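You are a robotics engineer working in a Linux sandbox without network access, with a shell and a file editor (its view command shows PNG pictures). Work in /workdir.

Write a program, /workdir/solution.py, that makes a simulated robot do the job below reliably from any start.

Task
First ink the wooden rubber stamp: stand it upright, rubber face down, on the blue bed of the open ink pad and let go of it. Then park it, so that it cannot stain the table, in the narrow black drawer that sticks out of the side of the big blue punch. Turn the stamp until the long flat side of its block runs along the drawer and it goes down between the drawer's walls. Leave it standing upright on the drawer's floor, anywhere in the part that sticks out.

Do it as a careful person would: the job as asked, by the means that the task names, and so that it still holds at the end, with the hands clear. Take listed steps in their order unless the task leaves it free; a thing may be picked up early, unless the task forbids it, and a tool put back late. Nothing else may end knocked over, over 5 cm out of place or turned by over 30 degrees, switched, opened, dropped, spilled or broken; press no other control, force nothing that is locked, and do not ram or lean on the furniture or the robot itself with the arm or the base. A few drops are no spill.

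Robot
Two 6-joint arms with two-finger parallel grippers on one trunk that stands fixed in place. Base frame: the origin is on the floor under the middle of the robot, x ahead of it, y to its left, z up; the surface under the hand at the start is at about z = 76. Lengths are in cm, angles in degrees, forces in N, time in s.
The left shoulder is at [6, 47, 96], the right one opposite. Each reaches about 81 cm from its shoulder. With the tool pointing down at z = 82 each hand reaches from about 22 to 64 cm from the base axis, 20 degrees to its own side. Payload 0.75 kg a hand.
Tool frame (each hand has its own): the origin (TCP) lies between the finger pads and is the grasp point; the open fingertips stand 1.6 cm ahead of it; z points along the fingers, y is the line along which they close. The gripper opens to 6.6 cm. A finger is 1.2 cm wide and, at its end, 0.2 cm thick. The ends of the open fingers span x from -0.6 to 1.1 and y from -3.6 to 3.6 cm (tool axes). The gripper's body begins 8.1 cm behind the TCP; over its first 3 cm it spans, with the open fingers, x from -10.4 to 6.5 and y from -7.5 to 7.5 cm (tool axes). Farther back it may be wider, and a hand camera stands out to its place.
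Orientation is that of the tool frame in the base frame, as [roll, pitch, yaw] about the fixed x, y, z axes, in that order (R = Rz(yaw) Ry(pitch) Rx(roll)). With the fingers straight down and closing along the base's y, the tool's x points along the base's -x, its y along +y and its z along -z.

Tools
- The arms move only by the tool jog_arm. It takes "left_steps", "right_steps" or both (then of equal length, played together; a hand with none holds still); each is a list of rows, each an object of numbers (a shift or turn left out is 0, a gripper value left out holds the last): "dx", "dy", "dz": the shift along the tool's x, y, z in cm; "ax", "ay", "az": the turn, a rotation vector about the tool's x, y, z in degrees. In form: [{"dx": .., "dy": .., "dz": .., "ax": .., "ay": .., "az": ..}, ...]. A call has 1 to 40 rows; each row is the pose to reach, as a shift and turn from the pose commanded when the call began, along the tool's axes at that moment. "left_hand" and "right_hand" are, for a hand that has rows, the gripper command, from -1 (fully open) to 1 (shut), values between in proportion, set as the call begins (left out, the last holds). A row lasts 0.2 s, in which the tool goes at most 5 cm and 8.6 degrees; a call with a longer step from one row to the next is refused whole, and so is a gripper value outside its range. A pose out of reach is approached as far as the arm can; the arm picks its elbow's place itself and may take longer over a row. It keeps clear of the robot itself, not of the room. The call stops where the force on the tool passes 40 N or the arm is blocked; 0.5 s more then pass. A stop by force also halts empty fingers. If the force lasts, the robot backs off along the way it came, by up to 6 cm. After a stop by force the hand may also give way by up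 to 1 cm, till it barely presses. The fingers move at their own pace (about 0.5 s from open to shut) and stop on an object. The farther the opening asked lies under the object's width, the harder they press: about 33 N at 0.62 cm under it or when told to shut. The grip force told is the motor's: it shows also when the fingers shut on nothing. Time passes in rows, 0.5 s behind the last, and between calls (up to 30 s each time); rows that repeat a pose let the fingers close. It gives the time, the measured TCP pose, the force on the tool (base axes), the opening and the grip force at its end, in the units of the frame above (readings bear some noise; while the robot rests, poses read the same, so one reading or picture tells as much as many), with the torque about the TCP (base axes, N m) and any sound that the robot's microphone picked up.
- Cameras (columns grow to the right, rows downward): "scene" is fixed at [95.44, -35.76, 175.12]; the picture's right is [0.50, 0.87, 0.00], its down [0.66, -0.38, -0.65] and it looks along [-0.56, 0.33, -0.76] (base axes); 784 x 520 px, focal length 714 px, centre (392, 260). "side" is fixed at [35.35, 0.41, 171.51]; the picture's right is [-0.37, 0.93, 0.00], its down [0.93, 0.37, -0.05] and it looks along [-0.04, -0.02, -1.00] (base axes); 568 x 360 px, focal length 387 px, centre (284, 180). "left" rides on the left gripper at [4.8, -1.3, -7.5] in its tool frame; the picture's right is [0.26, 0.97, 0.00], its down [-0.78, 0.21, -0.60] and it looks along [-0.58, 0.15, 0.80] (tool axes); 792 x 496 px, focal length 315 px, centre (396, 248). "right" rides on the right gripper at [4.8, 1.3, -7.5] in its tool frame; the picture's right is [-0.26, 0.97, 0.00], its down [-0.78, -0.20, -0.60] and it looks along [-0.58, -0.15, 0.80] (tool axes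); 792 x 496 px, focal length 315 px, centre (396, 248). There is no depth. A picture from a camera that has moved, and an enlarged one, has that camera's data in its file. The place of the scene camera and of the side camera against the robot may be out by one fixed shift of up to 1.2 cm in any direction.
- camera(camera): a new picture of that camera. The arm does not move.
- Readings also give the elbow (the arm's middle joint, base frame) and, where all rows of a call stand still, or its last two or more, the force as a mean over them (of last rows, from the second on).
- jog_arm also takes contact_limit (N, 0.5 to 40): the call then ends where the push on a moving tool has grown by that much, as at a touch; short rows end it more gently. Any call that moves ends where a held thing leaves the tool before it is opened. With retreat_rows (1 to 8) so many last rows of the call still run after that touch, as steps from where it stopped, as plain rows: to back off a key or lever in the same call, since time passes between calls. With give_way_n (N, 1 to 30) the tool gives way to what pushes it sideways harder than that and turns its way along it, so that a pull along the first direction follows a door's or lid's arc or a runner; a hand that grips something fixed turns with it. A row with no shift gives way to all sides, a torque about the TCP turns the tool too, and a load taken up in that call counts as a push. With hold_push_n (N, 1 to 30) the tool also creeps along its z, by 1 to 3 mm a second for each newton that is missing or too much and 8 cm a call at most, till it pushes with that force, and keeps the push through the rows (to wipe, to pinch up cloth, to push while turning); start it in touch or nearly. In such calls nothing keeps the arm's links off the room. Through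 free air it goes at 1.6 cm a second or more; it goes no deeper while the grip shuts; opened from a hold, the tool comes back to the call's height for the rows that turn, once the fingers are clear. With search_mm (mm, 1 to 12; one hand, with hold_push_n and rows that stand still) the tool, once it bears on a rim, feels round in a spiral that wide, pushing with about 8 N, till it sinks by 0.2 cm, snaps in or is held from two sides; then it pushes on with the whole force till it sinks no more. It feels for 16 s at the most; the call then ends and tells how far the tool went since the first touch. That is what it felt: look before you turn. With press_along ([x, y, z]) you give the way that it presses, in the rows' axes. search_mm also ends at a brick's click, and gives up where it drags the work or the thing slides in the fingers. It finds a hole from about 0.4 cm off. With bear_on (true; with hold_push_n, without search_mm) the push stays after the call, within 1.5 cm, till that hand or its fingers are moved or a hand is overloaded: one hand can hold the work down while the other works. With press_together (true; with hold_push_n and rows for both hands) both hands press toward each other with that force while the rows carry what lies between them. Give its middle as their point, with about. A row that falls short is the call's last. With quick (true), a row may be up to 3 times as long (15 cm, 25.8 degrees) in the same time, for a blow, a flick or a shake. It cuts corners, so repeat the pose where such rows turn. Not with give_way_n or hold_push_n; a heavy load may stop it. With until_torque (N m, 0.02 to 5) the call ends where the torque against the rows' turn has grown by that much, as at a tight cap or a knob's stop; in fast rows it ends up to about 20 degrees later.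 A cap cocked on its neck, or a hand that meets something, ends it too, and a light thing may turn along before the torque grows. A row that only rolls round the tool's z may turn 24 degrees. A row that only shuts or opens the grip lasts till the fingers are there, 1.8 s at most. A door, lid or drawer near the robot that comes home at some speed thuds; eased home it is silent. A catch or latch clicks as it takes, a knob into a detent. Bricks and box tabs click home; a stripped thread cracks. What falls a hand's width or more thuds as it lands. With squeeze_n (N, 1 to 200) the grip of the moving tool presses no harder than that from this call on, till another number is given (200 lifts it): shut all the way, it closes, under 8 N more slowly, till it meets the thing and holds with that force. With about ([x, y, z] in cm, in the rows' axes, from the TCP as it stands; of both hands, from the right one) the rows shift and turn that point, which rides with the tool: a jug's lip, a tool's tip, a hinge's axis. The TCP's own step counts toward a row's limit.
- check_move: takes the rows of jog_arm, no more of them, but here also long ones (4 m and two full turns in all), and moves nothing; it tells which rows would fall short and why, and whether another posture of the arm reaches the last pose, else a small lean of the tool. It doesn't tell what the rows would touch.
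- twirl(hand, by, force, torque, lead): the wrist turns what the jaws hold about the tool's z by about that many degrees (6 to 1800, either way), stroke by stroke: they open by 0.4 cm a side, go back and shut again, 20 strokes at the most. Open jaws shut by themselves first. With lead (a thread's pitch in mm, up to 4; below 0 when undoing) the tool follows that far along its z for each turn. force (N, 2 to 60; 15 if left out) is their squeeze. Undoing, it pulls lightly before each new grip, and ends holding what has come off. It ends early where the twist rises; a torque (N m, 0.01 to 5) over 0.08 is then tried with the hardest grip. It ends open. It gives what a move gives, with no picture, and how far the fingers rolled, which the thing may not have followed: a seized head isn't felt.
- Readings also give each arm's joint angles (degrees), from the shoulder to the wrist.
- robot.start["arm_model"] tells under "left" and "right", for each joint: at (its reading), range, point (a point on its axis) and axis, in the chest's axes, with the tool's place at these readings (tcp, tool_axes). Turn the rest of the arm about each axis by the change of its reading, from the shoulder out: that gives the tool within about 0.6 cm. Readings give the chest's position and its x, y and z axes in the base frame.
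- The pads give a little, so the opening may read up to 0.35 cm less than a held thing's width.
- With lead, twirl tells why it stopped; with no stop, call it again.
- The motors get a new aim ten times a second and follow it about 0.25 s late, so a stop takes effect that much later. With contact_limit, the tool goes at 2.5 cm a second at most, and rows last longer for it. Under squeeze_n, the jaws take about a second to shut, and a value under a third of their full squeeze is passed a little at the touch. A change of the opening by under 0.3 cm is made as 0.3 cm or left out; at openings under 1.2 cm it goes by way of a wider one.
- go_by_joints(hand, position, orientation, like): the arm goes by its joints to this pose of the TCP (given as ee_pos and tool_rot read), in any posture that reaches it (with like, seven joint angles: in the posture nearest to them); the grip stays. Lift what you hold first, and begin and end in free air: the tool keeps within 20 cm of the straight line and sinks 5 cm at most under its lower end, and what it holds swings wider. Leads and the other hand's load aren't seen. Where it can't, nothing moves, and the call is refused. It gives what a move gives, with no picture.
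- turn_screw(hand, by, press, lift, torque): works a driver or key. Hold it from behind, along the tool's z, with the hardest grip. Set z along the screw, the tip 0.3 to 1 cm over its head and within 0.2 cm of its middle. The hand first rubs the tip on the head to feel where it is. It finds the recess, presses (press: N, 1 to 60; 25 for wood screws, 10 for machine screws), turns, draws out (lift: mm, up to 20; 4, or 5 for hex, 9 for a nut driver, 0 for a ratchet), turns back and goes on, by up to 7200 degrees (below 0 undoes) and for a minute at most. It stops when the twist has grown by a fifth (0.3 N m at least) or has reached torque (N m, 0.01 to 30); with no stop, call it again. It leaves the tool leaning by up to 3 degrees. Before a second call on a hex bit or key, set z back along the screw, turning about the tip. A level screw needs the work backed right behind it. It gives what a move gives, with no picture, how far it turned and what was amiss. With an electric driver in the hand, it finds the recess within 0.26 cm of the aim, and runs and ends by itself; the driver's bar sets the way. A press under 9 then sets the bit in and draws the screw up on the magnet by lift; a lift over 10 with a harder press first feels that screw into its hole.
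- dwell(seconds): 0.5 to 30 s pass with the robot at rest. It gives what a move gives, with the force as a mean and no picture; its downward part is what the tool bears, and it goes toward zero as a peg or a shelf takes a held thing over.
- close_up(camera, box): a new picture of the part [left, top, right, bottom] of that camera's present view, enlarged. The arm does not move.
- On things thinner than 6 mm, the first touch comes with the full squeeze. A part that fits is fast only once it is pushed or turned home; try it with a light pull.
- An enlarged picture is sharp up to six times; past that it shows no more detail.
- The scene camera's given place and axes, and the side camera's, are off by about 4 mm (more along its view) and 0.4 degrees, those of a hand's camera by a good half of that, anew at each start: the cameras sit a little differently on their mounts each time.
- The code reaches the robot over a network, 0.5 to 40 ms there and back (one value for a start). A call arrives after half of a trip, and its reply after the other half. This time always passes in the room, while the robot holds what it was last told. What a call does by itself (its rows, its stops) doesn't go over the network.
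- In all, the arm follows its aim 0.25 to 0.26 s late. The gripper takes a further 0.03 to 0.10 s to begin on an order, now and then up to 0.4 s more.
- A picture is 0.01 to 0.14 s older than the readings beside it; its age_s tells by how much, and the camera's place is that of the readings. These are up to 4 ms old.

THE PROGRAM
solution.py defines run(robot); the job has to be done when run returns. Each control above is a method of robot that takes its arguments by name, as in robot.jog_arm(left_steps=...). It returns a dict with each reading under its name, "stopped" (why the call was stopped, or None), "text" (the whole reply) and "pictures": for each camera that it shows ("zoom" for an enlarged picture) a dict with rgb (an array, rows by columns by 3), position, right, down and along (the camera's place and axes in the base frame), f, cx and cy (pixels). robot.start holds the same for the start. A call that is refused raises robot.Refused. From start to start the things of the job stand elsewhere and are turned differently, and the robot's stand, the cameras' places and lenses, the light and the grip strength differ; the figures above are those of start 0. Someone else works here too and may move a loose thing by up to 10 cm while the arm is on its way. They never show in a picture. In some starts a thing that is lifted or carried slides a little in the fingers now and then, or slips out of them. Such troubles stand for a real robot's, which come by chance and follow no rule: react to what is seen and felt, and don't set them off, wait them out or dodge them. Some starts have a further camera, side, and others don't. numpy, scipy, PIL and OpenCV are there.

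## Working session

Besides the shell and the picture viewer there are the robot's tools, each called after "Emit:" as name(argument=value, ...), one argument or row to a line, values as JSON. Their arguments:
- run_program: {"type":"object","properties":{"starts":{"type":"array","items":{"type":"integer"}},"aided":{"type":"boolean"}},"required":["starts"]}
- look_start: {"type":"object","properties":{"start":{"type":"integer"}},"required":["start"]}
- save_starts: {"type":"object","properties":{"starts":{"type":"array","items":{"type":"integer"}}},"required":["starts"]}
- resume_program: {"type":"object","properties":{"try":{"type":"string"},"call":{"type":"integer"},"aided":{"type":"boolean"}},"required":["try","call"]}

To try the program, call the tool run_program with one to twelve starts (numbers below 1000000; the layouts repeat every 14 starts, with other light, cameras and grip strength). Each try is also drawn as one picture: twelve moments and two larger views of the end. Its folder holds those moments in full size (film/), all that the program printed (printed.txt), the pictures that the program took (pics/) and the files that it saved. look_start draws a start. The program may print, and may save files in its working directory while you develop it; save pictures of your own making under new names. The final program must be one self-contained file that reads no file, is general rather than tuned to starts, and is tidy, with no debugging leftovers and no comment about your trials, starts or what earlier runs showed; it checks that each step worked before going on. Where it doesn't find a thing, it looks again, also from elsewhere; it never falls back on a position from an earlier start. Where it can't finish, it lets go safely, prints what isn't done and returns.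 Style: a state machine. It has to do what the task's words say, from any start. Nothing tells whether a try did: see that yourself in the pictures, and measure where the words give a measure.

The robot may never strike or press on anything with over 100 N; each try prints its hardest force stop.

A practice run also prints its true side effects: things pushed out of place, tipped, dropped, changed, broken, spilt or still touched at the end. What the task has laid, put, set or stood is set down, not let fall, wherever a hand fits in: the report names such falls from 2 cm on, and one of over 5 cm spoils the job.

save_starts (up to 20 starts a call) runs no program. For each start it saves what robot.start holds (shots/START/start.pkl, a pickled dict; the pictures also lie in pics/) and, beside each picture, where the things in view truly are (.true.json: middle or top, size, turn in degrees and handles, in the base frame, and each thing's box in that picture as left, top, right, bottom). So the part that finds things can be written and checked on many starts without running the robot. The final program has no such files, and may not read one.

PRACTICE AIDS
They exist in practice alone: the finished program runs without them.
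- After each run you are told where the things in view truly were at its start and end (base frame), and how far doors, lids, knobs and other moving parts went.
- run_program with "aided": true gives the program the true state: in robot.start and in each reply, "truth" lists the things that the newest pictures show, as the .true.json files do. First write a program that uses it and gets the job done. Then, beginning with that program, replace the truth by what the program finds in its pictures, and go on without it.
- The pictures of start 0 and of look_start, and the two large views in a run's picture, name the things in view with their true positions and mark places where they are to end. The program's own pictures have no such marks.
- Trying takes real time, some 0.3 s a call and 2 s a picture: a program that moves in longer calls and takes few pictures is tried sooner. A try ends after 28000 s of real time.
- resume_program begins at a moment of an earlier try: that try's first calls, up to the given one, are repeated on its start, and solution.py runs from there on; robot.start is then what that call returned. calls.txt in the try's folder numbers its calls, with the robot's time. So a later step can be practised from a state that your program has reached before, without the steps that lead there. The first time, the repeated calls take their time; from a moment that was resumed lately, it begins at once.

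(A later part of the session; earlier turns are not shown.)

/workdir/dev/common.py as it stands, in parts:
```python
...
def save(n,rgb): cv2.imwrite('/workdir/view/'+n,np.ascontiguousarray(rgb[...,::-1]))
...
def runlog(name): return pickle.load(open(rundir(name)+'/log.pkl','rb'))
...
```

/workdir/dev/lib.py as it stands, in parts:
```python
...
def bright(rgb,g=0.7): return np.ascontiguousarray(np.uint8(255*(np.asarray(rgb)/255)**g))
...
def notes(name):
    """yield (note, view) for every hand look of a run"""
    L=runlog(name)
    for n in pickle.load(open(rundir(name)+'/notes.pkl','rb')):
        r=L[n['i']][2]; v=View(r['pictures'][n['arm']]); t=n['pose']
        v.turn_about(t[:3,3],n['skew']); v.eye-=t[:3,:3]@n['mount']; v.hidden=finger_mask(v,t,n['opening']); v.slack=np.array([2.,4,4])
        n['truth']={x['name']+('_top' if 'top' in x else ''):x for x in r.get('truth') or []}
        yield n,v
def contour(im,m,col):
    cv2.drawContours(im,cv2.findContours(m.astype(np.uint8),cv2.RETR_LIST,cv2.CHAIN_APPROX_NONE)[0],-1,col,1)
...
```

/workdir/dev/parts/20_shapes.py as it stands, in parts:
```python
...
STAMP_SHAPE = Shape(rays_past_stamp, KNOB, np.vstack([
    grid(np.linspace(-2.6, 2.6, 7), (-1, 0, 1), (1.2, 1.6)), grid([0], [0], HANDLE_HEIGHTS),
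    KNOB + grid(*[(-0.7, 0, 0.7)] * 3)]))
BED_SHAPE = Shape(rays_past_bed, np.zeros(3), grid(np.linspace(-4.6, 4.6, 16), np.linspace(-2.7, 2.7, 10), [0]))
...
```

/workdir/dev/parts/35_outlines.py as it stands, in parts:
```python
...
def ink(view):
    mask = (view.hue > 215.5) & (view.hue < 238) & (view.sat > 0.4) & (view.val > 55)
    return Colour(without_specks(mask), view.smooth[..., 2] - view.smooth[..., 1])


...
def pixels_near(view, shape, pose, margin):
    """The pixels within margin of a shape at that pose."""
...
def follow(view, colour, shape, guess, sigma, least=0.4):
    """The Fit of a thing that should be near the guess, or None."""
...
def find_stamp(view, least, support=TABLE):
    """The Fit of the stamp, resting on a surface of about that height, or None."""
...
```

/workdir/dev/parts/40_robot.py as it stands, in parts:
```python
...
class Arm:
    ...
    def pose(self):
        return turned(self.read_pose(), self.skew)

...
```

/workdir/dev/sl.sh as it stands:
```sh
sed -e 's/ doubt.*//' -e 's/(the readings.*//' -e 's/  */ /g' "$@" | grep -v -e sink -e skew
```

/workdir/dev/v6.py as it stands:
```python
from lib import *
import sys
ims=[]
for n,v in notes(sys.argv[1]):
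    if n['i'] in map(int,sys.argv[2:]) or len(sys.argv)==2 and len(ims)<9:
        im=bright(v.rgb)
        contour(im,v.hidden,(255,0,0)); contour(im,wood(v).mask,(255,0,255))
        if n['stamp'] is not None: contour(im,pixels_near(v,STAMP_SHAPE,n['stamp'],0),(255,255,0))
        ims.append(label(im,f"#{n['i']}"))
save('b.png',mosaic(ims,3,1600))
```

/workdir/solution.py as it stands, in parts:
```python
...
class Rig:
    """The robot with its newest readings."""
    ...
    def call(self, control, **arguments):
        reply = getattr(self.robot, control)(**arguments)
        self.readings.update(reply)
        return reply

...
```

View /workdir/view/b.png

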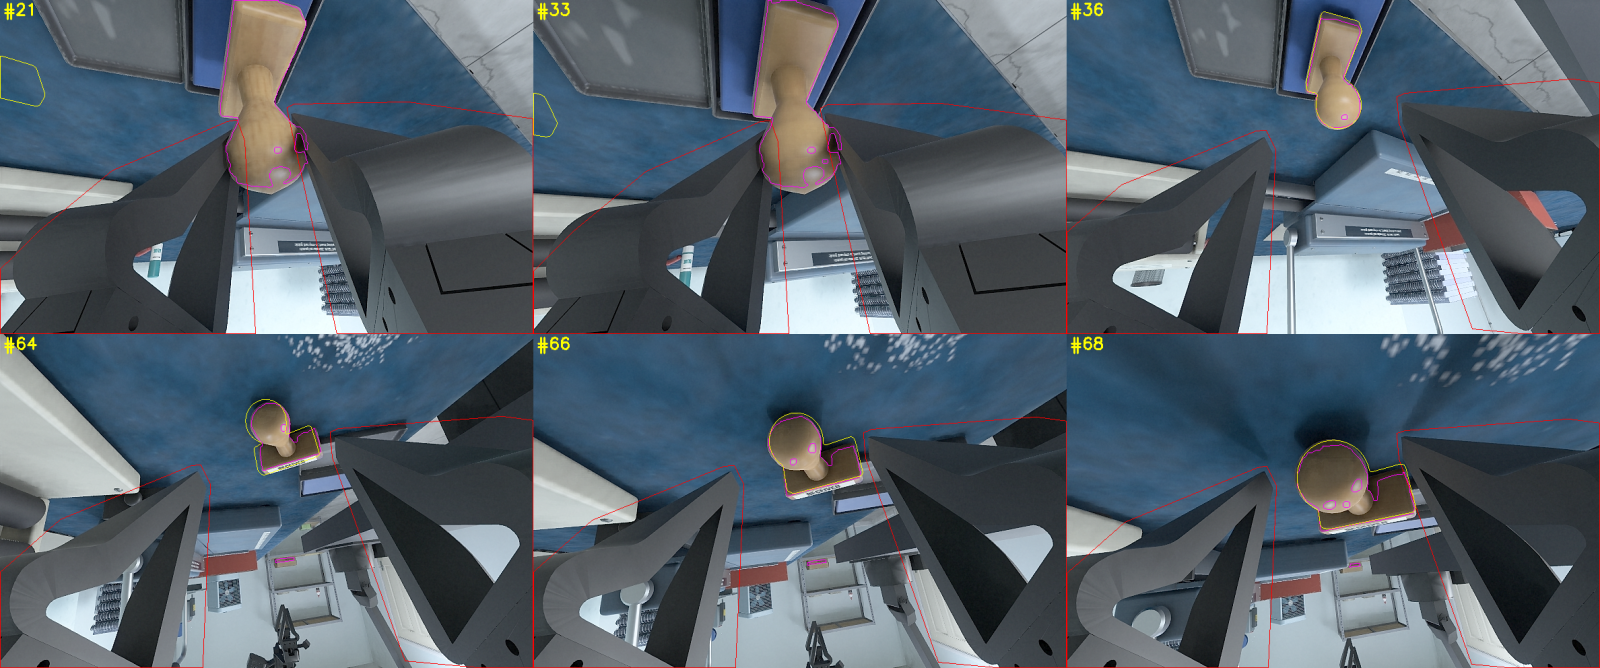

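```bash
cd /workdir/dev; cat > /tmp/a.py <<'E'
from lib import *
for n,v in notes('017_start32'):
    if n['i']==36:
        f=find_stamp(v,.3,77.4); print(f.pose[:3,3])
        v.hidden|=pixels_near(v,STAMP_SHAPE,f.pose,.35)
        c=ink(v); im=bright(v.rgb); contour(im,c.mask,(255,0,255)); contour(im,v.hidden,(255,0,0))
        g=follow(v,c,BED_SHAPE,n['bed'],np.array([1.4, 1.4, 0.7, 1.8, 1.8, 3.5]),-1)
        print(g.pose[:3,3],g.share,g.cover,g.shown); contour(im,pixels_near(v,BED_SHAPE,g.pose,0),(255,255,0))
        save('b.png',cv2.resize(im,None,fx=1.5,fy=1.5))
        for p in [(340,60),(480,30),(330,160),(500,130),(250,200)]: print(p,v.hue[p[1],p[0]],v.sat[p[1],p[0]],v.val[p[1],p[0]])
E
PYTHONPATH=. python3 /tmp/a.py
```

```text
Traceback (most recent call last):
  File "/tmp/a.py", line 1, in <module>
    from lib import *
  File "/workdir/dev/lib.py", line 1, in <module>
    from common import *
  File "/workdir/dev/common.py", line 1, in <module>
    import pickle, json, glob, os, numpy as np, cv2
ModuleNotFoundError: No module named 'cv2'
```

View /workdir/view/b.png

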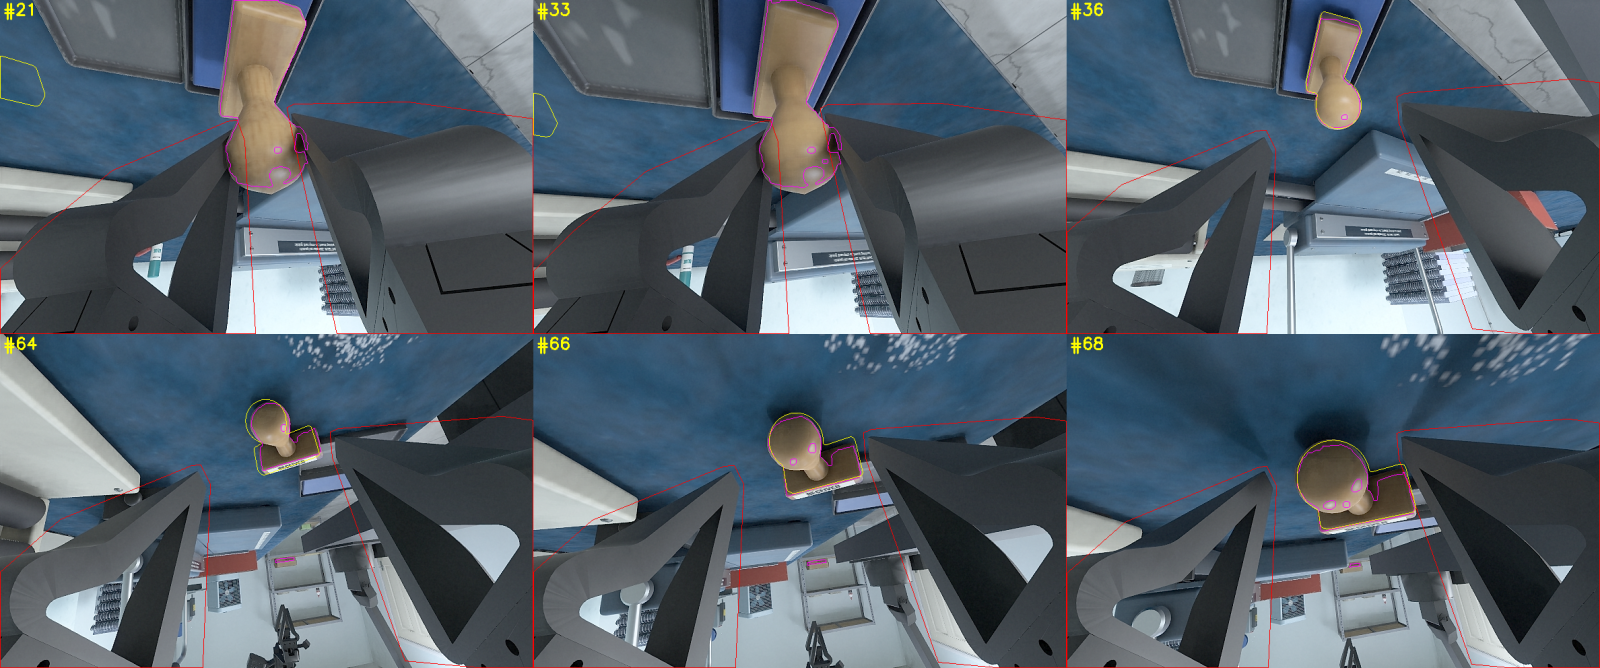

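```bash
cd /workdir/dev; cp /tmp/a.py a.py; python3 a.py
```

```text
[28.39  7.53 77.25]
[27.78  6.97 77.52] 0.6363636363636364 0.78 0.3125
(340, 60) 220.75548 0.6970036 79.790184
(480, 30) 208.5078 0.63030607 66.28245
(330, 160) 208.06458 0.6064057 80.12745
(500, 130) 210.22185 0.587759 79.61624
(250, 200) 209.14523 0.6542603 89.465225
```

View /workdir/view/b.png

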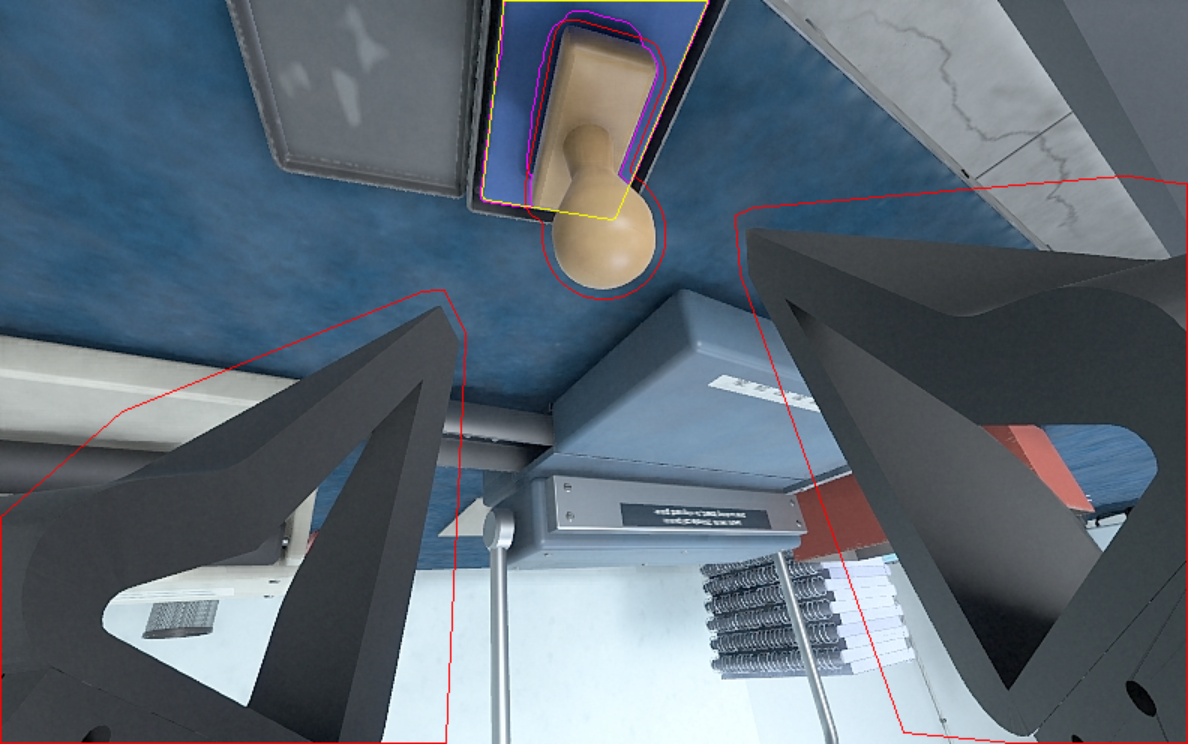

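```bash
cd /workdir; sh dev/sl.sh runs/017_start32/log.txt | cut -c1-150 | sed -e 's/ pad \[.*//' | grep -v "plan " | sed -n 100,175p
```

```text
 #84 camera right true [36.5, -2.3, 81.3] -149.0 41
 follow None
 follow None
 follow [34.74 -0.31 78.41] y31 t42.8 share 0.73 cover 1.00 shown 0.92
 held [0.31 0. 0.45] axis [ 0.12 -0.2 -0.97] open 2.92
TRANSFER
 #85 camera right true [36.5, -2.3, 81.3] -149.0 41
 follow [34.73 -0.31 78.42] y31 t42.9 share 0.73 cover 1.00 shown 0.92
 held [ 0.31 -0. 0.44] axis [ 0.12 -0.2 -0.97] open 2.92
PUT_BACK
 #97 ["right hand out of reach, approached as far as the arm can: row 1 (row 1: the arm can't take that pose from this posture; short by 0.0 cm and 3.
SURVEY
 #100 camera scene true [27.9, 5.8, 81.4] -137.0 3
 find_stamp [26.45 5.2 76. ] y41 t0.0 share 0.97 cover 1.00 shown 1.00
CHOOSE
APPROACH
CLOSE_IN
 #102 camera left true [27.9, 5.8, 81.4] -137.0 3
 find_stamp [27.63 7.27 77.61] y41 t3.7 share 0.98 cover 1.00 shown 1.00
 #106 camera left true [27.9, 5.8, 81.4] -137.0 3
 find_stamp [27.54 6.54 77.48] y42 t0.2 share 0.99 cover 1.00 shown 1.00
 #109 camera left true [27.9, 5.8, 81.4] -137.0 3
 find_stamp [27.7 6.48 77.42] y42 t0.5 share 0.99 cover 1.00 shown 1.00
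GRASP
 #111 camera left true [27.9, 5.8, 81.4] -136.0 4
 follow [27.83 6.56 77.54] y42 t3.3 share 0.95 cover 1.00 shown 0.98
 held [ 0.39 -0.03 -0.6 ] axis [-0.21 0.01 -0.98] open 2.67
TRANSFER
 #112 camera left true [27.9, 5.8, 81.4] -136.0 4
 follow [27.84 6.57 77.59] y42 t4.2 share 0.95 cover 1.00 shown 0.95
 held [ 0.45 -0.04 -0.66] axis [-0.2 0.01 -0.98] open 2.67
ALIGN
 #115 camera left true [26.6, 12.0, 84.6] -163.0 5
 follow [26.33 12.55 80.83] y16 t0.2 share 0.94 cover 1.00 shown 1.00
 held [ 0.43 -0.14 -0.64] axis [-0.2 -0. -0.98] open 2.67
 follow [27.54 8.08 77.34] y-166 t0.2 share 1.00 cover 1.00 shown 0.50
 #118 camera left true [27.8, 7.6, 83.3] -165.0 5
 follow [27.55 8.17 79.57] y14 t0.4 share 0.93 cover 1.00 shown 0.99
 held [ 0.41 -0.12 -0.64] axis [-0.2 0. -0.98] open 2.67
 follow [27.71 8.02 77.49] y-167 t0.7 share 0.77 cover 1.00 shown 0.11
LOWER
 #128 camera left true [28.1, 7.0, 81.5] -166.0 5
 follow [28.08 7.55 77.77] y13 t1.9 share 0.93 cover 1.00 shown 0.99
 held [ 0.45 -0.13 -0.66] axis [-0.18 0. -0.98] open 2.67
RELEASE
CHECK
 #131 camera left true [28.2, 6.7, 81.3] -164.0 0
 find_stamp [27.98 7.59 77.45] y14 t2.1 share 1.00 cover 1.00 shown 1.00
 follow [26.82 7.49 77.63] y-167 t0.2 share 0.81 cover 0.95 shown 0.26
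CHOOSE
APPROACH
CLOSE_IN
 #133 camera left true [28.2, 6.7, 81.3] -164.0 0
 find_stamp [28.7 6.33 77.89] y-166 t2.8 share 0.72 cover 1.00 shown 1.00
 #136 camera left true [28.2, 6.7, 81.3] -164.0 0
 find_stamp [28.83 6.93 77.77] y16 t0.7 share 0.71 cover 1.00 shown 1.00
 #140 camera left true [28.2, 6.7, 81.3] -164.0 0
 find_stamp [28.88 7.11 77.79] y15 t1.4 share 0.68 cover 1.00 shown 1.00
GRASP
 #142 camera left true [28.3, 6.7, 81.3] -164.0 0
 follow [29.01 6.95 77.8 ] y15 t0.5 share 0.61 cover 1.00 shown 0.96
 held [ 0.33 0.05 -0.39] axis [-0.44 -0. -0.9 ] open 2.67
TRANSFER
 #143 camera left true [28.3, 6.7, 81.3] -164.0 0
 follow [29.02 6.95 77.8 ] y15 t0.6 share 0.57 cover 1.00 shown 0.95
 follow None
 follow None
 follow None
 follow None
 follow None
 follow None
 held [ 0.34 0.06 -0.39] axis [-0.44 -0. -0.9 ] open 2.67
ALIGN
 #146 camera left true [48.6, 10.0, 85.6] -88.0 2
 follow [48.54 10.89 81.43] y91 t1.1 share 0.63 cover 1.00 shown 0.98
 held [ 0.45 -0. -0.36] axis [-0.44 0.01 -0.9 ] open 2.68
```

```bash
cd /workdir; sh dev/sl.sh runs/017_start33/log.txt | cut -c1-190 | sed -e 's/ pad \[.*//' | grep -v "plan " | head -130
```

```text
SURVEY
 #1 camera scene true [44.0, -7.0, 79.9] -90.0 0
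 find_stamp [42.75 -6.9 76. ] y90 t0.0 share 1.00 cover 1.00 shown 1.00
 find_bed [43.42 10.05 77.4 ] y109 t0.0 share 1.00 cover 1.00 shown 1.00
 drawer_around [57.7 18.13 76. ] y-90 t0.0 0.78 133
CHOOSE
APPROACH
CLOSE_IN
 #4 camera left true [44.0, -7.0, 79.9] -90.0 0
 find_stamp [43.67 -6.68 75.57] y92 t3.9 share 0.99 cover 1.00 shown 1.00
 #7 camera left true [44.0, -7.0, 79.9] -90.0 0
 find_stamp [44.28 -6.21 75.94] y92 t0.5 share 0.95 cover 1.00 shown 1.00
 #9 camera left true [44.0, -7.0, 79.9] -90.0 0
 find_stamp [44.23 -6.39 75.95] y93 t0.8 share 0.95 cover 1.00 shown 1.00
GRASP
 #11 camera left true [44.1, -6.9, 79.9] -90.0 0
 follow [44.33 -6.32 76.01] y93 t0.2 share 0.82 cover 1.00 shown 0.98
 held [ 0.2 -0.02 -0.22] axis [-0.72 -0. -0.69] open 2.73
TRANSFER
 #12 camera left true [44.1, -6.9, 79.9] -90.0 0
 follow [44.34 -6.32 76. ] y93 t0.2 share 0.82 cover 1.00 shown 0.98
 held [ 0.2 -0.01 -0.21] axis [-0.72 -0. -0.69] open 2.73
 INJECT ['drop1', 'k=7']
ALIGN
 TROUBLE Trouble('the stamp is not in the fingers')
RECOVER
SURVEY
 #22 camera scene true [42.2, -7.0, 78.2] 104.0 108
 find_stamp [40.14 -3.27 79.61] y-74 t109.0 share 1.00 cover 1.00 shown 1.00
 #23 close_up scene true [42.2, -7.0, 78.2] 104.0 108
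 find_stamp [40.21 -3.33 79.67] y-75 t109.5 share 0.89 cover 1.00 shown 1.00
CHOOSE
APPROACH
CLOSE_IN
 #25 camera left true [42.2, -7.0, 78.2] 104.0 108
 find_stamp [41.59 -3.05 80.2 ] y-75 t107.8 share 0.99 cover 1.00 shown 1.00
 #29 camera left true [42.2, -7.0, 78.2] 104.0 108
 find_stamp [41.43 -3.07 80.24] y-73 t107.9 share 0.96 cover 1.00 shown 1.00
 #32 camera left true [42.2, -7.0, 78.2] 104.0 108
 find_stamp None
 TROUBLE Trouble('the hand camera did not show the stamp')
RECOVER
SURVEY
 #36 camera scene true [42.2, -7.0, 78.2] 104.0 108
 find_stamp [40.12 -3.22 79.59] y-74 t108.7 share 1.00 cover 1.00 shown 1.00
 #37 close_up scene true [42.2, -7.0, 78.2] 104.0 108
 find_stamp [40.21 -3.33 79.66] y-75 t109.4 share 0.89 cover 1.00 shown 1.00
CHOOSE
APPROACH
CLOSE_IN
 #39 camera left true [42.2, -7.0, 78.2] 104.0 108
 find_stamp [41.57 -3.06 80.21] y-74 t107.9 share 1.00 cover 1.00 shown 1.00
 #43 camera left true [42.2, -7.0, 78.2] 104.0 108
 find_stamp [41.38 -2.93 80.31] y-73 t108.2 share 1.00 cover 1.00 shown 1.00
 #46 camera left true [42.2, -7.0, 78.2] 104.0 108
 find_stamp None
 TROUBLE Trouble('the hand camera did not show the stamp')
RECOVER
SURVEY
 #50 camera side true [42.2, -7.0, 78.2] 104.0 108
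 find_stamp [40.45 -3.12 79.67] y-73 t109.5 share 0.99 cover 0.93 shown 1.00
 #51 close_up side true [42.2, -7.0, 78.2] 104.0 108
 find_stamp [40.47 -3.15 79.61] y-75 t108.9 share 1.00 cover 1.00 shown 1.00
CHOOSE
APPROACH
CLOSE_IN
 #53 camera left true [42.2, -7.0, 78.2] 104.0 108
 find_stamp [41.64 -3.13 80.19] y-74 t107.8 share 1.00 cover 1.00 shown 1.00
 #55 camera left true [42.2, -7.0, 78.2] 104.0 108
 find_stamp [41.38 -3.01 80.29] y-73 t107.7 share 0.99 cover 1.00 shown 1.00
 #61 camera left true [42.2, -7.0, 78.2] 104.0 108
 find_stamp None
 TROUBLE Trouble('the hand camera did not show the stamp')
RECOVER
SURVEY
 #65 camera left true [42.2, -7.0, 78.2] 104.0 108
 find_stamp None
 #66 close_up left true [42.2, -7.0, 78.2] 104.0 108
 find_stamp [42.36 -3.12 80.4 ] y-76 t107.4 share 0.86 cover 1.00 shown 1.00
CHOOSE
APPROACH
CLOSE_IN
 #69 camera right true [42.2, -7.0, 78.2] 104.0 108
 find_stamp [41.98 -3.3 79.52] y-79 t108.4 share 0.88 cover 0.95 shown 1.00
 #71 camera right true [42.2, -7.0, 78.2] 104.0 108
 find_stamp [41.87 -3.28 79.37] y-81 t108.1 share 0.75 cover 0.92 shown 1.00
 #73 camera right true [42.2, -7.0, 78.2] 104.0 108
 find_stamp [ 40.49 -16.18 79. ] y-57 t95.7 share 0.68 cover 0.82 shown 0.86
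CHOOSE
APPROACH
CLOSE_IN
 #76 camera right true [42.2, -7.0, 78.2] 104.0 108
 find_stamp [41.85 -2.89 79.54] y-80 t107.0 share 0.89 cover 1.00 shown 1.00
CHOOSE
APPROACH
CLOSE_IN
 #79 camera right true [42.2, -7.0, 78.2] 104.0 108
 find_stamp [41.98 -3.29 79.51] y-81 t108.7 share 0.91 cover 0.98 shown 1.00
 #82 camera right true [42.2, -7.0, 78.2] 104.0 108
 find_stamp [41.89 -3.23 79.36] y-82 t107.6 share 0.73 cover 0.90 shown 1.00
 #84 camera right true [42.2, -7.0, 78.2] 104.0 108
 find_stamp [ 40.4 -16.09 79.18] y-65 t96.5 share 0.67 cover 0.80 shown 0.88
CHOOSE
APPROACH
CLOSE_IN
 #87 camera right true [42.2, -7.0, 78.2] 104.0 108
 find_stamp [41.82 -2.92 79.56] y-80 t107.1 share 0.87 cover 1.00 shown 1.00
CHOOSE
APPROACH
CLOSE_IN
 #90 camera right true [42.2, -7.0, 78.2] 104.0 108
 find_stamp [42. -3.29 79.49] y-81 t108.2 share 0.91 cover 0.96 shown 1.00
 #93 camera right true [42.2, -7.0, 78.2] 104.0 108
 find_stamp [41.89 -3.24 79.42] y-82 t108.3 share 0.73 cover 0.90 shown 1.00
 #95 camera right true [42.2, -7.0, 78.2] 104.0 108
 find_stamp [41.71 -3.26 79.42] y-89 t108.8 share 0.67 cover 0.90 shown 1.00
SWING_UP
GRASP
 #100 camera right true [41.6, -3.5, 83.6] 109.0 105
 follow None
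 follow None
 follow [41.91 -0.99 80.54] y116 t44.3 share 0.39 cover 0.92 shown 0.89
 follow None
 follow [41.92 0.55 82.68] y166 t86.4 share 0.67 cover 0.94 shown 0.95
 held [ 0.43 -0. 0.54] axis [ 0.84 -0.05 -0.55] open 2.94
TRANSFER
 #101 camera right true [41.6, -3.5, 83.6] 109.0 105
 follow [41.26 0.1 84.02] y-97 t95.2 share 0.58 cover 1.00 shown 0.83
 follow None
 follow None
```

```bash
cd /workdir; sh dev/sl.sh runs/017_start33/log.txt | cut -c1-220 | sed -e 's/ pad \[.*//' | grep -v -e "plan " -e "follow None" | sed -n 126,185p
```

```text
 held [0.57 0.07 0.01] axis [ 0.9 -0.14 -0.41] open 2.94
 #104 ['right hand out of reach, approached as far as the arm can: row 32 (row 32: joint 6 at its end (1 is at the shoulder); short by 0.9 cm and 2.0 degrees)']
 TROUBLE Trouble('the right arm fell short')
RECOVER
TRANSFER
 #105 camera right true [41.9, -7.3, 84.1] 41.0 36
 follow [40.28 -8.65 81.04] y-140 t34.6 share 1.00 cover 0.96 shown 0.82
 held [0.54 0.16 0.76] axis [ 0.95 -0.2 -0.25] open 2.94
PUT_BACK
 #106 ['right hand out of reach, approached as far as the arm can: row 3 (row 3: joint 6 at its end (1 is at the shoulder); short by 0.2 cm and 5.0 degrees)']
 TROUBLE Trouble('the right arm fell short')
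RECOVER
TRANSFER
 #107 camera right true [41.8, -7.1, 85.5] 41.0 35
 follow [40.25 -8.49 82.4 ] y-140 t33.9 share 0.94 cover 0.96 shown 0.82
 held [0.5 0.16 0.76] axis [ 0.95 -0.2 -0.24] open 2.94
PUT_BACK
 #108 ['right hand out of reach, approached as far as the arm can: row 4 (row 4: joint 6 at its end (1 is at the shoulder); short by 0.2 cm and 5.0 degrees)']
 TROUBLE Trouble('the right arm fell short')
RECOVER
TRANSFER
 #109 camera right true [41.8, -6.9, 86.2] 41.0 34
 follow [40.25 -8.08 83.1 ] y-140 t32.5 share 0.91 cover 0.94 shown 0.83
 held [0.56 0.13 0.76] axis [ 0.95 -0.2 -0.24] open 2.94
PUT_BACK
 #110 ['right hand out of reach, approached as far as the arm can: row 3 (row 3: joint 6 at its end (1 is at the shoulder); short by 0.2 cm and 5.0 degrees)']
 TROUBLE Trouble('the right arm fell short')
RECOVER
PUT_BACK
 #111 jog_arm STOPPED stopped in row 1 (right hand): the arm was blocked; the commanded pose is now the measured one None
 #111 ['stops so far: 1', 'stopped in row 1 (right hand): the arm was blocked; the commanded pose is now the measured one']
 TROUBLE Trouble('stopped in row 1 (right hand): the arm was blocked; the commanded pose is now the measured one')
RECOVER
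PUT_BACK
 #112 ['right hand out of reach, approached as far as the arm can: row 4 (row 4: joint 6 at its end (1 is at the shoulder); short by 0.3 cm and 5.0 degrees)', 'stops so far: 1']
 TROUBLE Trouble('the right arm fell short')
RECOVER
PUT_BACK
 #113 ["right hand out of reach, approached as far as the arm can: row 3 (row 3: the arm can't take that pose from this posture; short by 0.0 cm and 5.0 degrees)", 'stops so far: 1']
 TROUBLE Trouble('the right arm fell short')
RECOVER
PUT_BACK
 #114 ["right hand out of reach, approached as far as the arm can: row 4 (row 4: the arm can't take that pose from this posture; short by 0.1 cm and 5.0 degrees)", 'stops so far: 1']
 TROUBLE Trouble('the right arm fell short')
RECOVER
PUT_BACK
 #115 ["right hand out of reach, approached as far as the arm can: row 4 (row 4: the arm can't take that pose from this posture; short by 0.1 cm and 5.0 degrees)", 'stops so far: 1']
 TROUBLE Trouble('the right arm fell short')
RECOVER
PUT_BACK
 #116 ["right hand out of reach, approached as far as the arm can: row 4 (row 4: the arm can't take that pose from this posture; short by 0.1 cm and 5.0 degrees)", 'stops so far: 1']
 TROUBLE Trouble('the right arm fell short')
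GIVE_UP
 #117 ["right hand out of reach, approached as far as the arm can: row 4 (row 4: the arm can't take that pose from this posture; short by 0.1 cm and 5.0 degrees)", 'stops so far: 1']
While stopping: the right arm fell short.
 #118 ["right hand out of reach, approached as far as the arm can: row 4 (row 4: the arm can't take that pose from this posture; short by 0.1 cm and 4.0 degrees)", 'stops so far: 1']
While stopping: the right arm fell short.
 #119 ['stops so far: 1']
 #120 ['stops so far: 1']
 #121 ['stops so far: 1']
```

```bash
cd /workdir; sh dev/sl.sh runs/017_start34/log.txt | cut -c1-200 | sed -e 's/ pad \[.*//' | grep -v -e "follow None" | awk '/INJECT/{f=1} f' | head -110
```

```text
 INJECT ['drop1', 'k=7']
ALIGN
 TROUBLE Trouble('the stamp is not in the fingers')
RECOVER
SURVEY
 #19 camera scene true [23.9, -25.2, 78.5] -55.0 105
 find_stamp [ 26.23 -22.1 79.09] y126 t103.8 share 0.97 cover 1.00 shown 1.00
 #20 close_up scene true [23.9, -25.2, 78.5] -55.0 105
 find_stamp [ 26.27 -22.2 79.14] y125 t104.3 share 0.99 cover 1.00 shown 1.00
CHOOSE
 plan left 347.3 heading -130 lean 55
 plan left 439.1 heading -130 lean 50
 plan left 614.9 heading -130 lean 45
 plan left 866.6 heading -160 lean 30
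 plan left 566.1 heading -130 lean 50
 plan right 8.7 heading 20 lean 20
 plan right 22.6 heading 20 lean 20
 plan right 11.3 heading 20 lean 20
 plan right 7.0 heading 20 lean 20
 plan right 8.1 heading 20 lean 20
APPROACH
CLOSE_IN
 #22 camera right true [23.9, -25.2, 78.5] -55.0 105
 find_stamp [ 26.94 -23.28 79.31] y126 t98.5 share 0.88 cover 1.00 shown 1.00
 #25 camera right true [23.9, -25.2, 78.5] -55.0 105
 find_stamp [ 26.96 -23.35 79.52] y128 t107.1 share 0.84 cover 0.95 shown 1.00
 #30 camera right true [24.0, -25.1, 78.5] -57.0 105
 find_stamp [ 27.39 -23.49 79.48] y126 t104.2 share 0.74 cover 0.92 shown 0.93
 #32 camera right true [24.0, -25.0, 78.5] -58.0 105
 find_stamp [ 27.46 -23.47 79.46] y124 t104.2 share 0.78 cover 0.91 shown 0.94
SWING_UP
GRASP
 #37 camera right true [27.0, -23.0, 83.2] -57.0 70
 follow [ 27.04 -23.2 81.8 ] y118 t18.7 share 0.46 cover 0.74 shown 0.69
 follow [ 30.14 -21.89 81.06] y120 t60.8 share 0.59 cover 0.88 shown 0.79
 follow [ 30.28 -21.37 81.9 ] y124 t70.0 share 0.96 cover 0.97 shown 0.79
 held [0.41 0.04 0.76] axis [ 0.98 -0.21 -0.02] open 2.92
TRANSFER
 #38 camera right true [27.0, -23.0, 83.3] -57.0 70
 follow [ 30.29 -21.36 81.91] y124 t70.0 share 0.95 cover 0.95 shown 0.79
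 held [0.39 0.04 0.76] axis [ 0.98 -0.21 -0.02] open 2.92
PUT_BACK
 #41 jog_arm STOPPED stopped in row 1 (right hand): the force on the tool passed its limit at 40 N 
 #41 ['stops so far: 1, the hardest at 40 N', 'stopped in row 1 (right hand): the force on the tool passed its limit at 40 N 
 TROUBLE Trouble('stopped in row 1 (right hand): the force on the tool passed its limit at 40 N 
RECOVER
TRANSFER
 #42 camera right true [22.4, -37.8, 84.0] -57.0 5
 follow [ 22.94 -37.88 80.58] y124 t3.2 share 0.96 cover 0.98 shown 0.79
 held [0.42 0.07 0.8 ] axis [ 0.98 -0.2 -0.04] open 2.92
PUT_BACK
 #43 ['stops so far: 1, the hardest at 40 N']
 #44 ['stops so far: 1, the hardest at 40 N']
 #45 ['stops so far: 1, the hardest at 40 N']
 #46 ['stops so far: 1, the hardest at 40 N']
 #47 jog_arm STOPPED stopped in row 2 (right hand): the force on the tool passed its limit at 42 N 
 #47 ['stops so far: 2, the hardest at 42 N', 'stopped in row 2 (right hand): the force on the tool passed its limit at 42 N 
 TROUBLE Trouble('stopped in row 2 (right hand): the force on the tool passed its limit at 42 N 
RECOVER
 #48 ['stops so far: 2, the hardest at 42 N']
 #49 jog_arm STOPPED stopped in row 5 (right hand): the force on the tool passed its limit at 40 N 
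 #49 ['stops so far: 3, the hardest at 42 N', 'stopped in row 5 (right hand): the force on the tool passed its limit at 40 N 
 TROUBLE Trouble('stopped in row 5 (right hand): the force on the tool passed its limit at 40 N 
RECOVER
 #50 ['stops so far: 3, the hardest at 42 N']
 #51 jog_arm STOPPED stopped in row 5 (right hand): the force on the tool passed its limit at 40 N 
 #51 ['the right forearm leant on something, up to 12 N', 'stops so far: 4, the hardest at 42 N', 'stopped in row 5 (right hand): the force on the tool passed its limit at 40 N 
 TROUBLE Trouble('stopped in row 5 (right hand): the force on the tool passed its limit at 40 N 
RECOVER
 #52 ['stops so far: 4, the hardest at 42 N']
 #53 jog_arm STOPPED stopped in row 5 (right hand): the force on the tool passed its limit at 40 N 
 #53 ['the right forearm leant on something, up to 40 N', 'hardest press of base, trunk or arm so far: 39 N', 'stops so far: 5, the hardest at 42 N', 'stopped in row 5 (right hand): the force on the t
 TROUBLE Trouble('stopped in row 5 (right hand): the force on the tool passed its limit at 40 N 
RECOVER
 #54 ['the right forearm leant on something, up to 16 N', 'hardest press of base, trunk or arm so far: 39 N', 'stops so far: 5, the hardest at 42 N']
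 #55 jog_arm STOPPED stopped in row 4 (right hand): the force on the tool passed its limit at 40 N 
 #55 ['the right forearm leant on something, up to 42 N', 'hardest press of base, trunk or arm so far: 42 N', 'stops so far: 6, the hardest at 42 N', 'stopped in row 4 (right hand): the force on the t
 TROUBLE Trouble('stopped in row 4 (right hand): the force on the tool passed its limit at 40 N 
RECOVER
 #56 ['the right forearm leant on something, up to 15 N', 'hardest press of base, trunk or arm so far: 42 N', 'stops so far: 6, the hardest at 42 N']
 #57 jog_arm STOPPED stopped in row 5 (right hand): the force on the tool passed its limit at 40 N 
 #57 ['the right forearm leant on something, up to 42 N', 'hardest press of base, trunk or arm so far: 42 N', 'stops so far: 7, the hardest at 42 N', 'stopped in row 5 (right hand): the force on the t
 TROUBLE Trouble('stopped in row 5 (right hand): the force on the tool passed its limit at 40 N 
RECOVER
 #58 ['the right forearm leant on something, up to 18 N', 'hardest press of base, trunk or arm so far: 42 N', 'stops so far: 7, the hardest at 42 N']
SURVEY
 #59 ['the right forearm leant on something, up to 4 N', 'hardest press of base, trunk or arm so far: 42 N', 'stops so far: 7, the hardest at 42 N']
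 #60 camera right true [26.2, -42.7, 77.6] -143.0 89
 find_stamp None
 #61 ['hardest press of base, trunk or arm so far: 42 N', 'stops so far: 7, the hardest at 42 N']
 #62 ['hardest press of base, trunk or arm so far: 42 N', 'stops so far: 7, the hardest at 42 N']
 #63 camera left true [26.2, -42.7, 77.6] -143.0 89
 find_stamp None
 #64 close_up left true [26.2, -42.7, 77.6] -143.0 89
 find_stamp None
 #65 close_up left true [26.2, -42.7, 77.6] -143.0 89
 find_stamp None
 #66 ['hardest press of base, trunk or arm so far: 42 N', 'stops so far: 7, the hardest at 42 N']
 #67 ['hardest press of base, trunk or arm so far: 42 N', 'stops so far: 7, the hardest at 42 N']
 #68 camera right true [26.2, -42.7, 77.6] -143.0 89
 find_stamp None
 #69 ['hardest press of base, trunk or arm so far: 42 N', 'stops so far: 7, the hardest at 42 N']
 #70 ['hardest press of base, trunk or arm so far: 42 N', 'stops so far: 7, the hardest at 42 N']
 #71 camera left true [26.2, -42.7, 77.6] -143.0 89
 find_stamp None
 #72 close_up left true [26.2, -42.7, 77.6] -143.0 89
 find_stamp None
 #73 close_up left true [26.2, -42.7, 77.6] -143.0 89
 find_stamp None
 #74 ['hardest press of base, trunk or arm so far: 42 N', 'stops so far: 7, the hardest at 42 N']
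```

```bash
cd /workdir/dev; cat > a.py <<'E'
from lib import *
for run in ['016_start29','017_start29','017_start31','017_start32','017_start33','017_start34']:
    L=runlog(run); print(run)
    for i,(n,k,r) in enumerate(L):
        if k.get('squeeze_n')==4:
            for n,k,r in L[i:i+5]:
                h='left' if 'left_steps' in k else 'right'
                t=[t for t in r.get('truth') or [] if t['name']=='rubber stamp']
                if n=='jog_arm': print('  ',k.get('squeeze_n'),len(k[h+'_steps']),r['time_s'],r[h+'_ee_pos'],r[h+'_opening'],r[h+'_grasp_force'])
                else: print('  ',t and (t[0]['centre'],t[0].get('tilt')))
E
python3 a.py; sh sl.sh ../runs/017_start35/log.txt | cut -c1-150 | sed -e 's/ pad \[.*//' | awk '/INJECT/{f=1} f' | grep -v "plan " | head -24
```

```text
016_start29
   4 10 194.2 [43.37, -2.22, 77.97] 2.97 4.9
   ([41.5, -1.1, 77.5], 89)
   4 4 195.6 [43.38, -2.22, 77.96] 2.97 5.7
   None 9 197.9 [43.17, -2.5, 79.91] 2.97 4.8
   ([41.3, -1.4, 79.5], 86)
   4 4 195.6 [43.38, -2.22, 77.96] 2.97 5.7
   None 9 197.9 [43.17, -2.5, 79.91] 2.97 4.8
   ([41.3, -1.4, 79.5], 86)
   ([41.3, -1.4, 79.5], 86)
   3 4 201.8 [43.39, -2.38, 80.45] 2.97 2.8
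017_start29
   4 8 69.1 [37.72, -2.07, 78.12] 3.0 6.1
   1.5 8 71.2 [37.8, -2.01, 78.07] 3.03 2.6
   None 28 77.4 [36.02, 1.43, 84.21] 3.0 2.2
   200 8 79.5 [36.02, 1.44, 84.25] 2.91 19.5
   ([35.3, 2.3, 81.8], 42)
017_start31
   4 8 93.3 [40.8, 6.1, 78.15] 3.04 5.0
   1.5 8 95.5 [40.77, 6.1, 78.15] 3.04 3.6
   None 29 101.8 [44.37, 5.75, 84.06] 3.04 3.4
   200 8 103.9 [44.46, 5.78, 84.15] 2.92 28.5
   ([45.8, 5.7, 81.9], 34)
017_start32
   4 8 132.0 [39.47, -6.81, 78.2] 3.01 5.6
   1.5 8 134.1 [39.47, -6.79, 78.19] 3.02 3.5
   None 27 140.1 [37.34, -3.8, 83.33] 3.01 2.8
   200 8 142.2 [37.33, -3.63, 83.5] 2.92 29.2
   ([36.5, -2.3, 81.3], 41)
017_start33
   4 8 164.3 [43.05, -9.02, 78.21] 3.0 5.7
   1.5 8 166.5 [43.07, -9.0, 78.21] 3.0 3.0
   None 28 172.6 [42.2, -5.61, 83.59] 3.0 2.8
   200 8 174.8 [42.22, -5.52, 83.75] 2.94 22.2
   ([41.6, -3.5, 83.6], 105)
017_start34
   4 8 54.7 [22.97, -26.44, 78.61] 3.02 4.0
   1.5 8 56.8 [23.0, -26.42, 78.63] 3.02 4.4
   None 28 62.9 [26.0, -24.43, 84.62] 3.02 2.8
   200 8 65.0 [26.04, -24.42, 84.61] 2.92 29.7
   ([27.0, -23.0, 83.2], 70)
   4 8 158.8 [27.49, -44.58, 78.25] 3.02 4.4
   1.5 8 160.9 [27.48, -44.58, 78.26] 3.02 3.6
   None 27 166.8 [25.1, -41.42, 84.62] 3.02 3.6
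   200 8 168.9 [24.96, -41.36, 84.65] 2.93 29.6
   ([23.9, -39.6, 82.7], 52)
 INJECT ['drop2', 'k=2']
ALIGN
 TROUBLE Trouble('the stamp is not in the fingers')
RECOVER
SURVEY
 #63 camera scene true [41.0, 5.8, 78.2] -176.0 108
 find_stamp [37.28 4.94 79.94] y9 t112.2 share 0.94 cover 1.00 shown 1.00
 #64 close_up scene true [41.0, 5.8, 78.2] -176.0 108
 find_stamp [37.58 4.99 80.51] y10 t118.0 share 0.69 cover 1.00 shown 1.00
CHOOSE
APPROACH
CLOSE_IN
 #66 camera left true [41.0, 5.8, 78.2] -176.0 108
 find_stamp [37.4 6.44 80.14] y167 t114.5 share 0.75 cover 0.92 shown 1.00
 #71 camera left true [41.0, 5.8, 78.2] -176.0 108
 find_stamp [37.53 6.79 79.89] y178 t114.0 share 0.66 cover 0.91 shown 1.00
 #74 camera left true [41.0, 5.8, 78.2] -176.0 108
 find_stamp None
 TROUBLE Trouble('the hand camera did not show the stamp')
RECOVER
SURVEY
 #78 camera scene true [41.0, 5.8, 78.2] -176.0 108
 find_stamp [37.36 4.99 80.18] y9 t114.6 share 0.95 cover 1.00 shown 1.00
 #79 close_up scene true [41.0, 5.8, 78.2] -176.0 108
```

```bash
cd /workdir/dev; cat > a.py <<'E'
from lib import *
L=runlog('016_start29')
for n,k,r in L[1:]:
    h='left' if 'left_steps' in k else 'right'
    t=[t for t in r.get('truth') or [] if t['name']=='rubber stamp']
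    if n=='jog_arm': print('  ',k.get('squeeze_n'),len(k[h+'_steps']),r['time_s'],r[h+'_ee_pos'],r[h+'_opening'],r[h+'_grasp_force'])
    else: print('  ',t and (t[0]['centre'],t[0].get('tilt')))
E
python3 a.py | tail -22; sed -n 92,101p ../runs/017_start33/calls.txt | cut -c1-150
cat > /tmp/exp.py <<'E'

def run(robot):
    rig = Rig.__new__(Rig); rig.robot = robot; rig.readings = dict(robot.start)
    h = 'right'
    def jog(rows, **k):
        r = rig.call('jog_arm', **{h + '_steps': rows}, **k); return r
    def show(tag):
        r = rig.readings; o, f = r[h + '_opening'], r[h + '_grasp_force']
        t = [t for t in robot.camera(camera=h)['truth'] if t['name'] == 'rubber stamp'][0]
        print(tag, o, f, t['centre'], t.get('tilt'))
    def up(d, n, **k):
        R = Rotation.from_euler('xyz', rig.readings[h + '_tool_rot'], degrees=True).as_matrix()
        jog([dict(zip(('dx', 'dy', 'dz'), (R.T @ np.array(d) * s).tolist())) for s in np.linspace(0, 1, n + 1)[1:]], **k)
    still = [{'dx': 0}]
    jog(still * 20, right_hand=1, squeeze_n=1); show('shut1')
    jog(still * 10, right_hand=1, squeeze_n=1); show('shut1')
    up([-1, 3, 8], 25); show('up')
    rig.call('dwell', seconds=10); show('dwell')
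    up([0, 0, 4], 1); show('jerk')
    up([0, 0, -4], 1); show('jerk')
E
cat parts/[0-5]*.py /tmp/exp.py > ../solution.py
```

```text
   ([41.3, -1.4, 79.5], 86)
   3 4 201.8 [43.39, -2.38, 80.45] 2.97 2.8
   ([41.6, -1.3, 79.1], 62)
   ([41.6, -1.3, 79.1], 62)
   2 4 205.7 [43.41, -2.35, 80.6] 2.97 2.2
   ([41.7, -1.3, 79.2], 61)
   ([41.7, -1.3, 79.2], 61)
   1.5 4 209.6 [43.4, -2.31, 80.68] 2.97 2.3
   ([41.7, -1.2, 79.3], 60)
   ([41.7, -1.2, 79.3], 60)
   1 4 213.5 [43.42, -2.28, 80.79] 2.97 1.6
   ([41.7, -1.2, 79.3], 59)
   ([41.7, -1.2, 79.3], 59)
   None 4 217.4 [43.28, -2.5, 81.41] 2.97 2.4
   ([41.9, -1.4, 79.7], 49)
   ([41.9, -1.4, 79.7], 49)
   None 4 221.2 [43.3, -2.53, 82.94] 2.97 1.8
   ([42.5, -1.5, 80.8], 25)
   ([42.5, -1.5, 80.8], 25)
   None 4 225.1 [43.32, -2.52, 84.34] 2.97 1.4
   ([42.5, -1.5, 82.2], 25)
   ([42.5, -1.5, 82.2], 25)
92 155.0 s jog_arm
93 155.0 s camera
94 158.1 s jog_arm
95 158.2 s camera
96 164.3 s jog_arm
97 166.5 s jog_arm
98 172.6 s jog_arm
99 174.8 s jog_arm
100 174.8 s camera
101 175.3 s camera
```

Emit:
resume_program(
  try="017_start33",
  call=95,
  aided=true,
)

```text
start 33: the program ran to its end; ended at 185 s after 12 calls; force stops 0; side effects: stamp is still touched; stamp does not stay where it was left; picture: runs/018_start33/film.png
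truly, at the start (base frame, cm): rubber stamp middle [44.0, -7.0, 79.9], turned -90.0 degrees; ink pad top [44.8, 10.0, 77.4], turned 109.0 degrees; punch drawer top [59.2, 23.4, 77.8], turned -90.0 degrees; sponge middle [36.0, -22.0, 77.6]; ink pad middle [41.4, 8.8, 76.8], turned 109.0 degrees; chad drawer middle [59.2, 21.9, 78.2], slid to 12.0 (shut 0.0, open 12.0); upper rubber roller middle [67.0, -13.0, 85.1], turned to -0.0 degrees (shut 0.0, open 360.0); lower rubber roller middle [67.0, -13.0, 80.7], turned to -0.0 degrees (shut 0.0, open 360.0); coil punch middle [55.0, 36.0, 81.6], turned -90.0 degrees; punch lever middle [65.0, 36.0, 101.9], turned to -0.0 degrees (shut 0.0, open 62.0); coil roller middle [69.0, -13.0, 81.6], turned -90.0 degrees; roller switch middle [75.0, -24.0, 87.9], turned to -13.0 degrees (shut -13.0, open 13.0)
truly, at the end (base frame, cm): rubber stamp middle [41.8, -5.8, 83.6], turned -93.0 degrees; ink pad top [44.8, 10.0, 77.4], turned 109.0 degrees; punch drawer top [59.2, 23.4, 77.8], turned -90.0 degrees; ink pad middle [41.4, 8.8, 76.8], turned 109.0 degrees; sponge middle [36.0, -22.0, 77.6]; upper rubber roller middle [67.0, -13.0, 85.1], turned to -0.0 degrees (shut 0.0, open 360.0); lower rubber roller middle [67.0, -13.0, 80.7], turned to -0.0 degrees (shut 0.0, open 360.0); coil roller middle [69.0, -13.0, 81.6], turned -90.0 degrees; chad drawer middle [59.2, 21.9, 78.2], slid to 12.0 (shut 0.0, open 12.0); coil punch middle [55.0, 36.0, 81.6], turned -90.0 degrees; punch lever middle [65.0, 36.0, 101.9], turned to -0.0 degrees (shut 0.0, open 62.0); roller switch middle [75.0, -24.0, 87.9], turned to -13.0 degrees (shut -13.0, open 13.0); shoe box middle [56.3, 77.2, 81.6], turned -93.0 degrees
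truly, parts that move: chad drawer slides from 0 (shut) to 120 (open) mm: 120 at the start, 120 to 120 on the way, 120 at the end; upper rubber roller turns from 0 (shut) to 360 (open) degrees: -0 at the start, -0 to -0 on the way, -0 at the end; lower rubber roller turns from 0 (shut) to 360 (open) degrees: -0 at the start, -0 to -0 on the way, -0 at the end; punch lever turns from 0 (shut) to 62 (open) degrees: -0 at the start, -0 to -0 on the way, -0 at the end; roller switch turns from -13 (shut) to 13 (open) degrees: -13 at the start, -13 to -13 on the way, -13 at the end
shut1 3.03 0.9 [42.5, -7.0, 78.2] 109
shut1 3.03 1.1 [42.5, -6.9, 78.2] 109
up 3.06 0.8 [41.0, -5.4, 81.0] 41
dwell 3.03 1.0 [41.2, -6.3, 81.0] 21
jerk 3.03 0.9 [41.0, -6.4, 84.7] 21
jerk 3.03 1.0 [41.8, -5.8, 83.6] 20
```

```bash
cd /workdir/dev; python3 v6.py 017_start32 133 140 142 146
```

```text
(no output)
```

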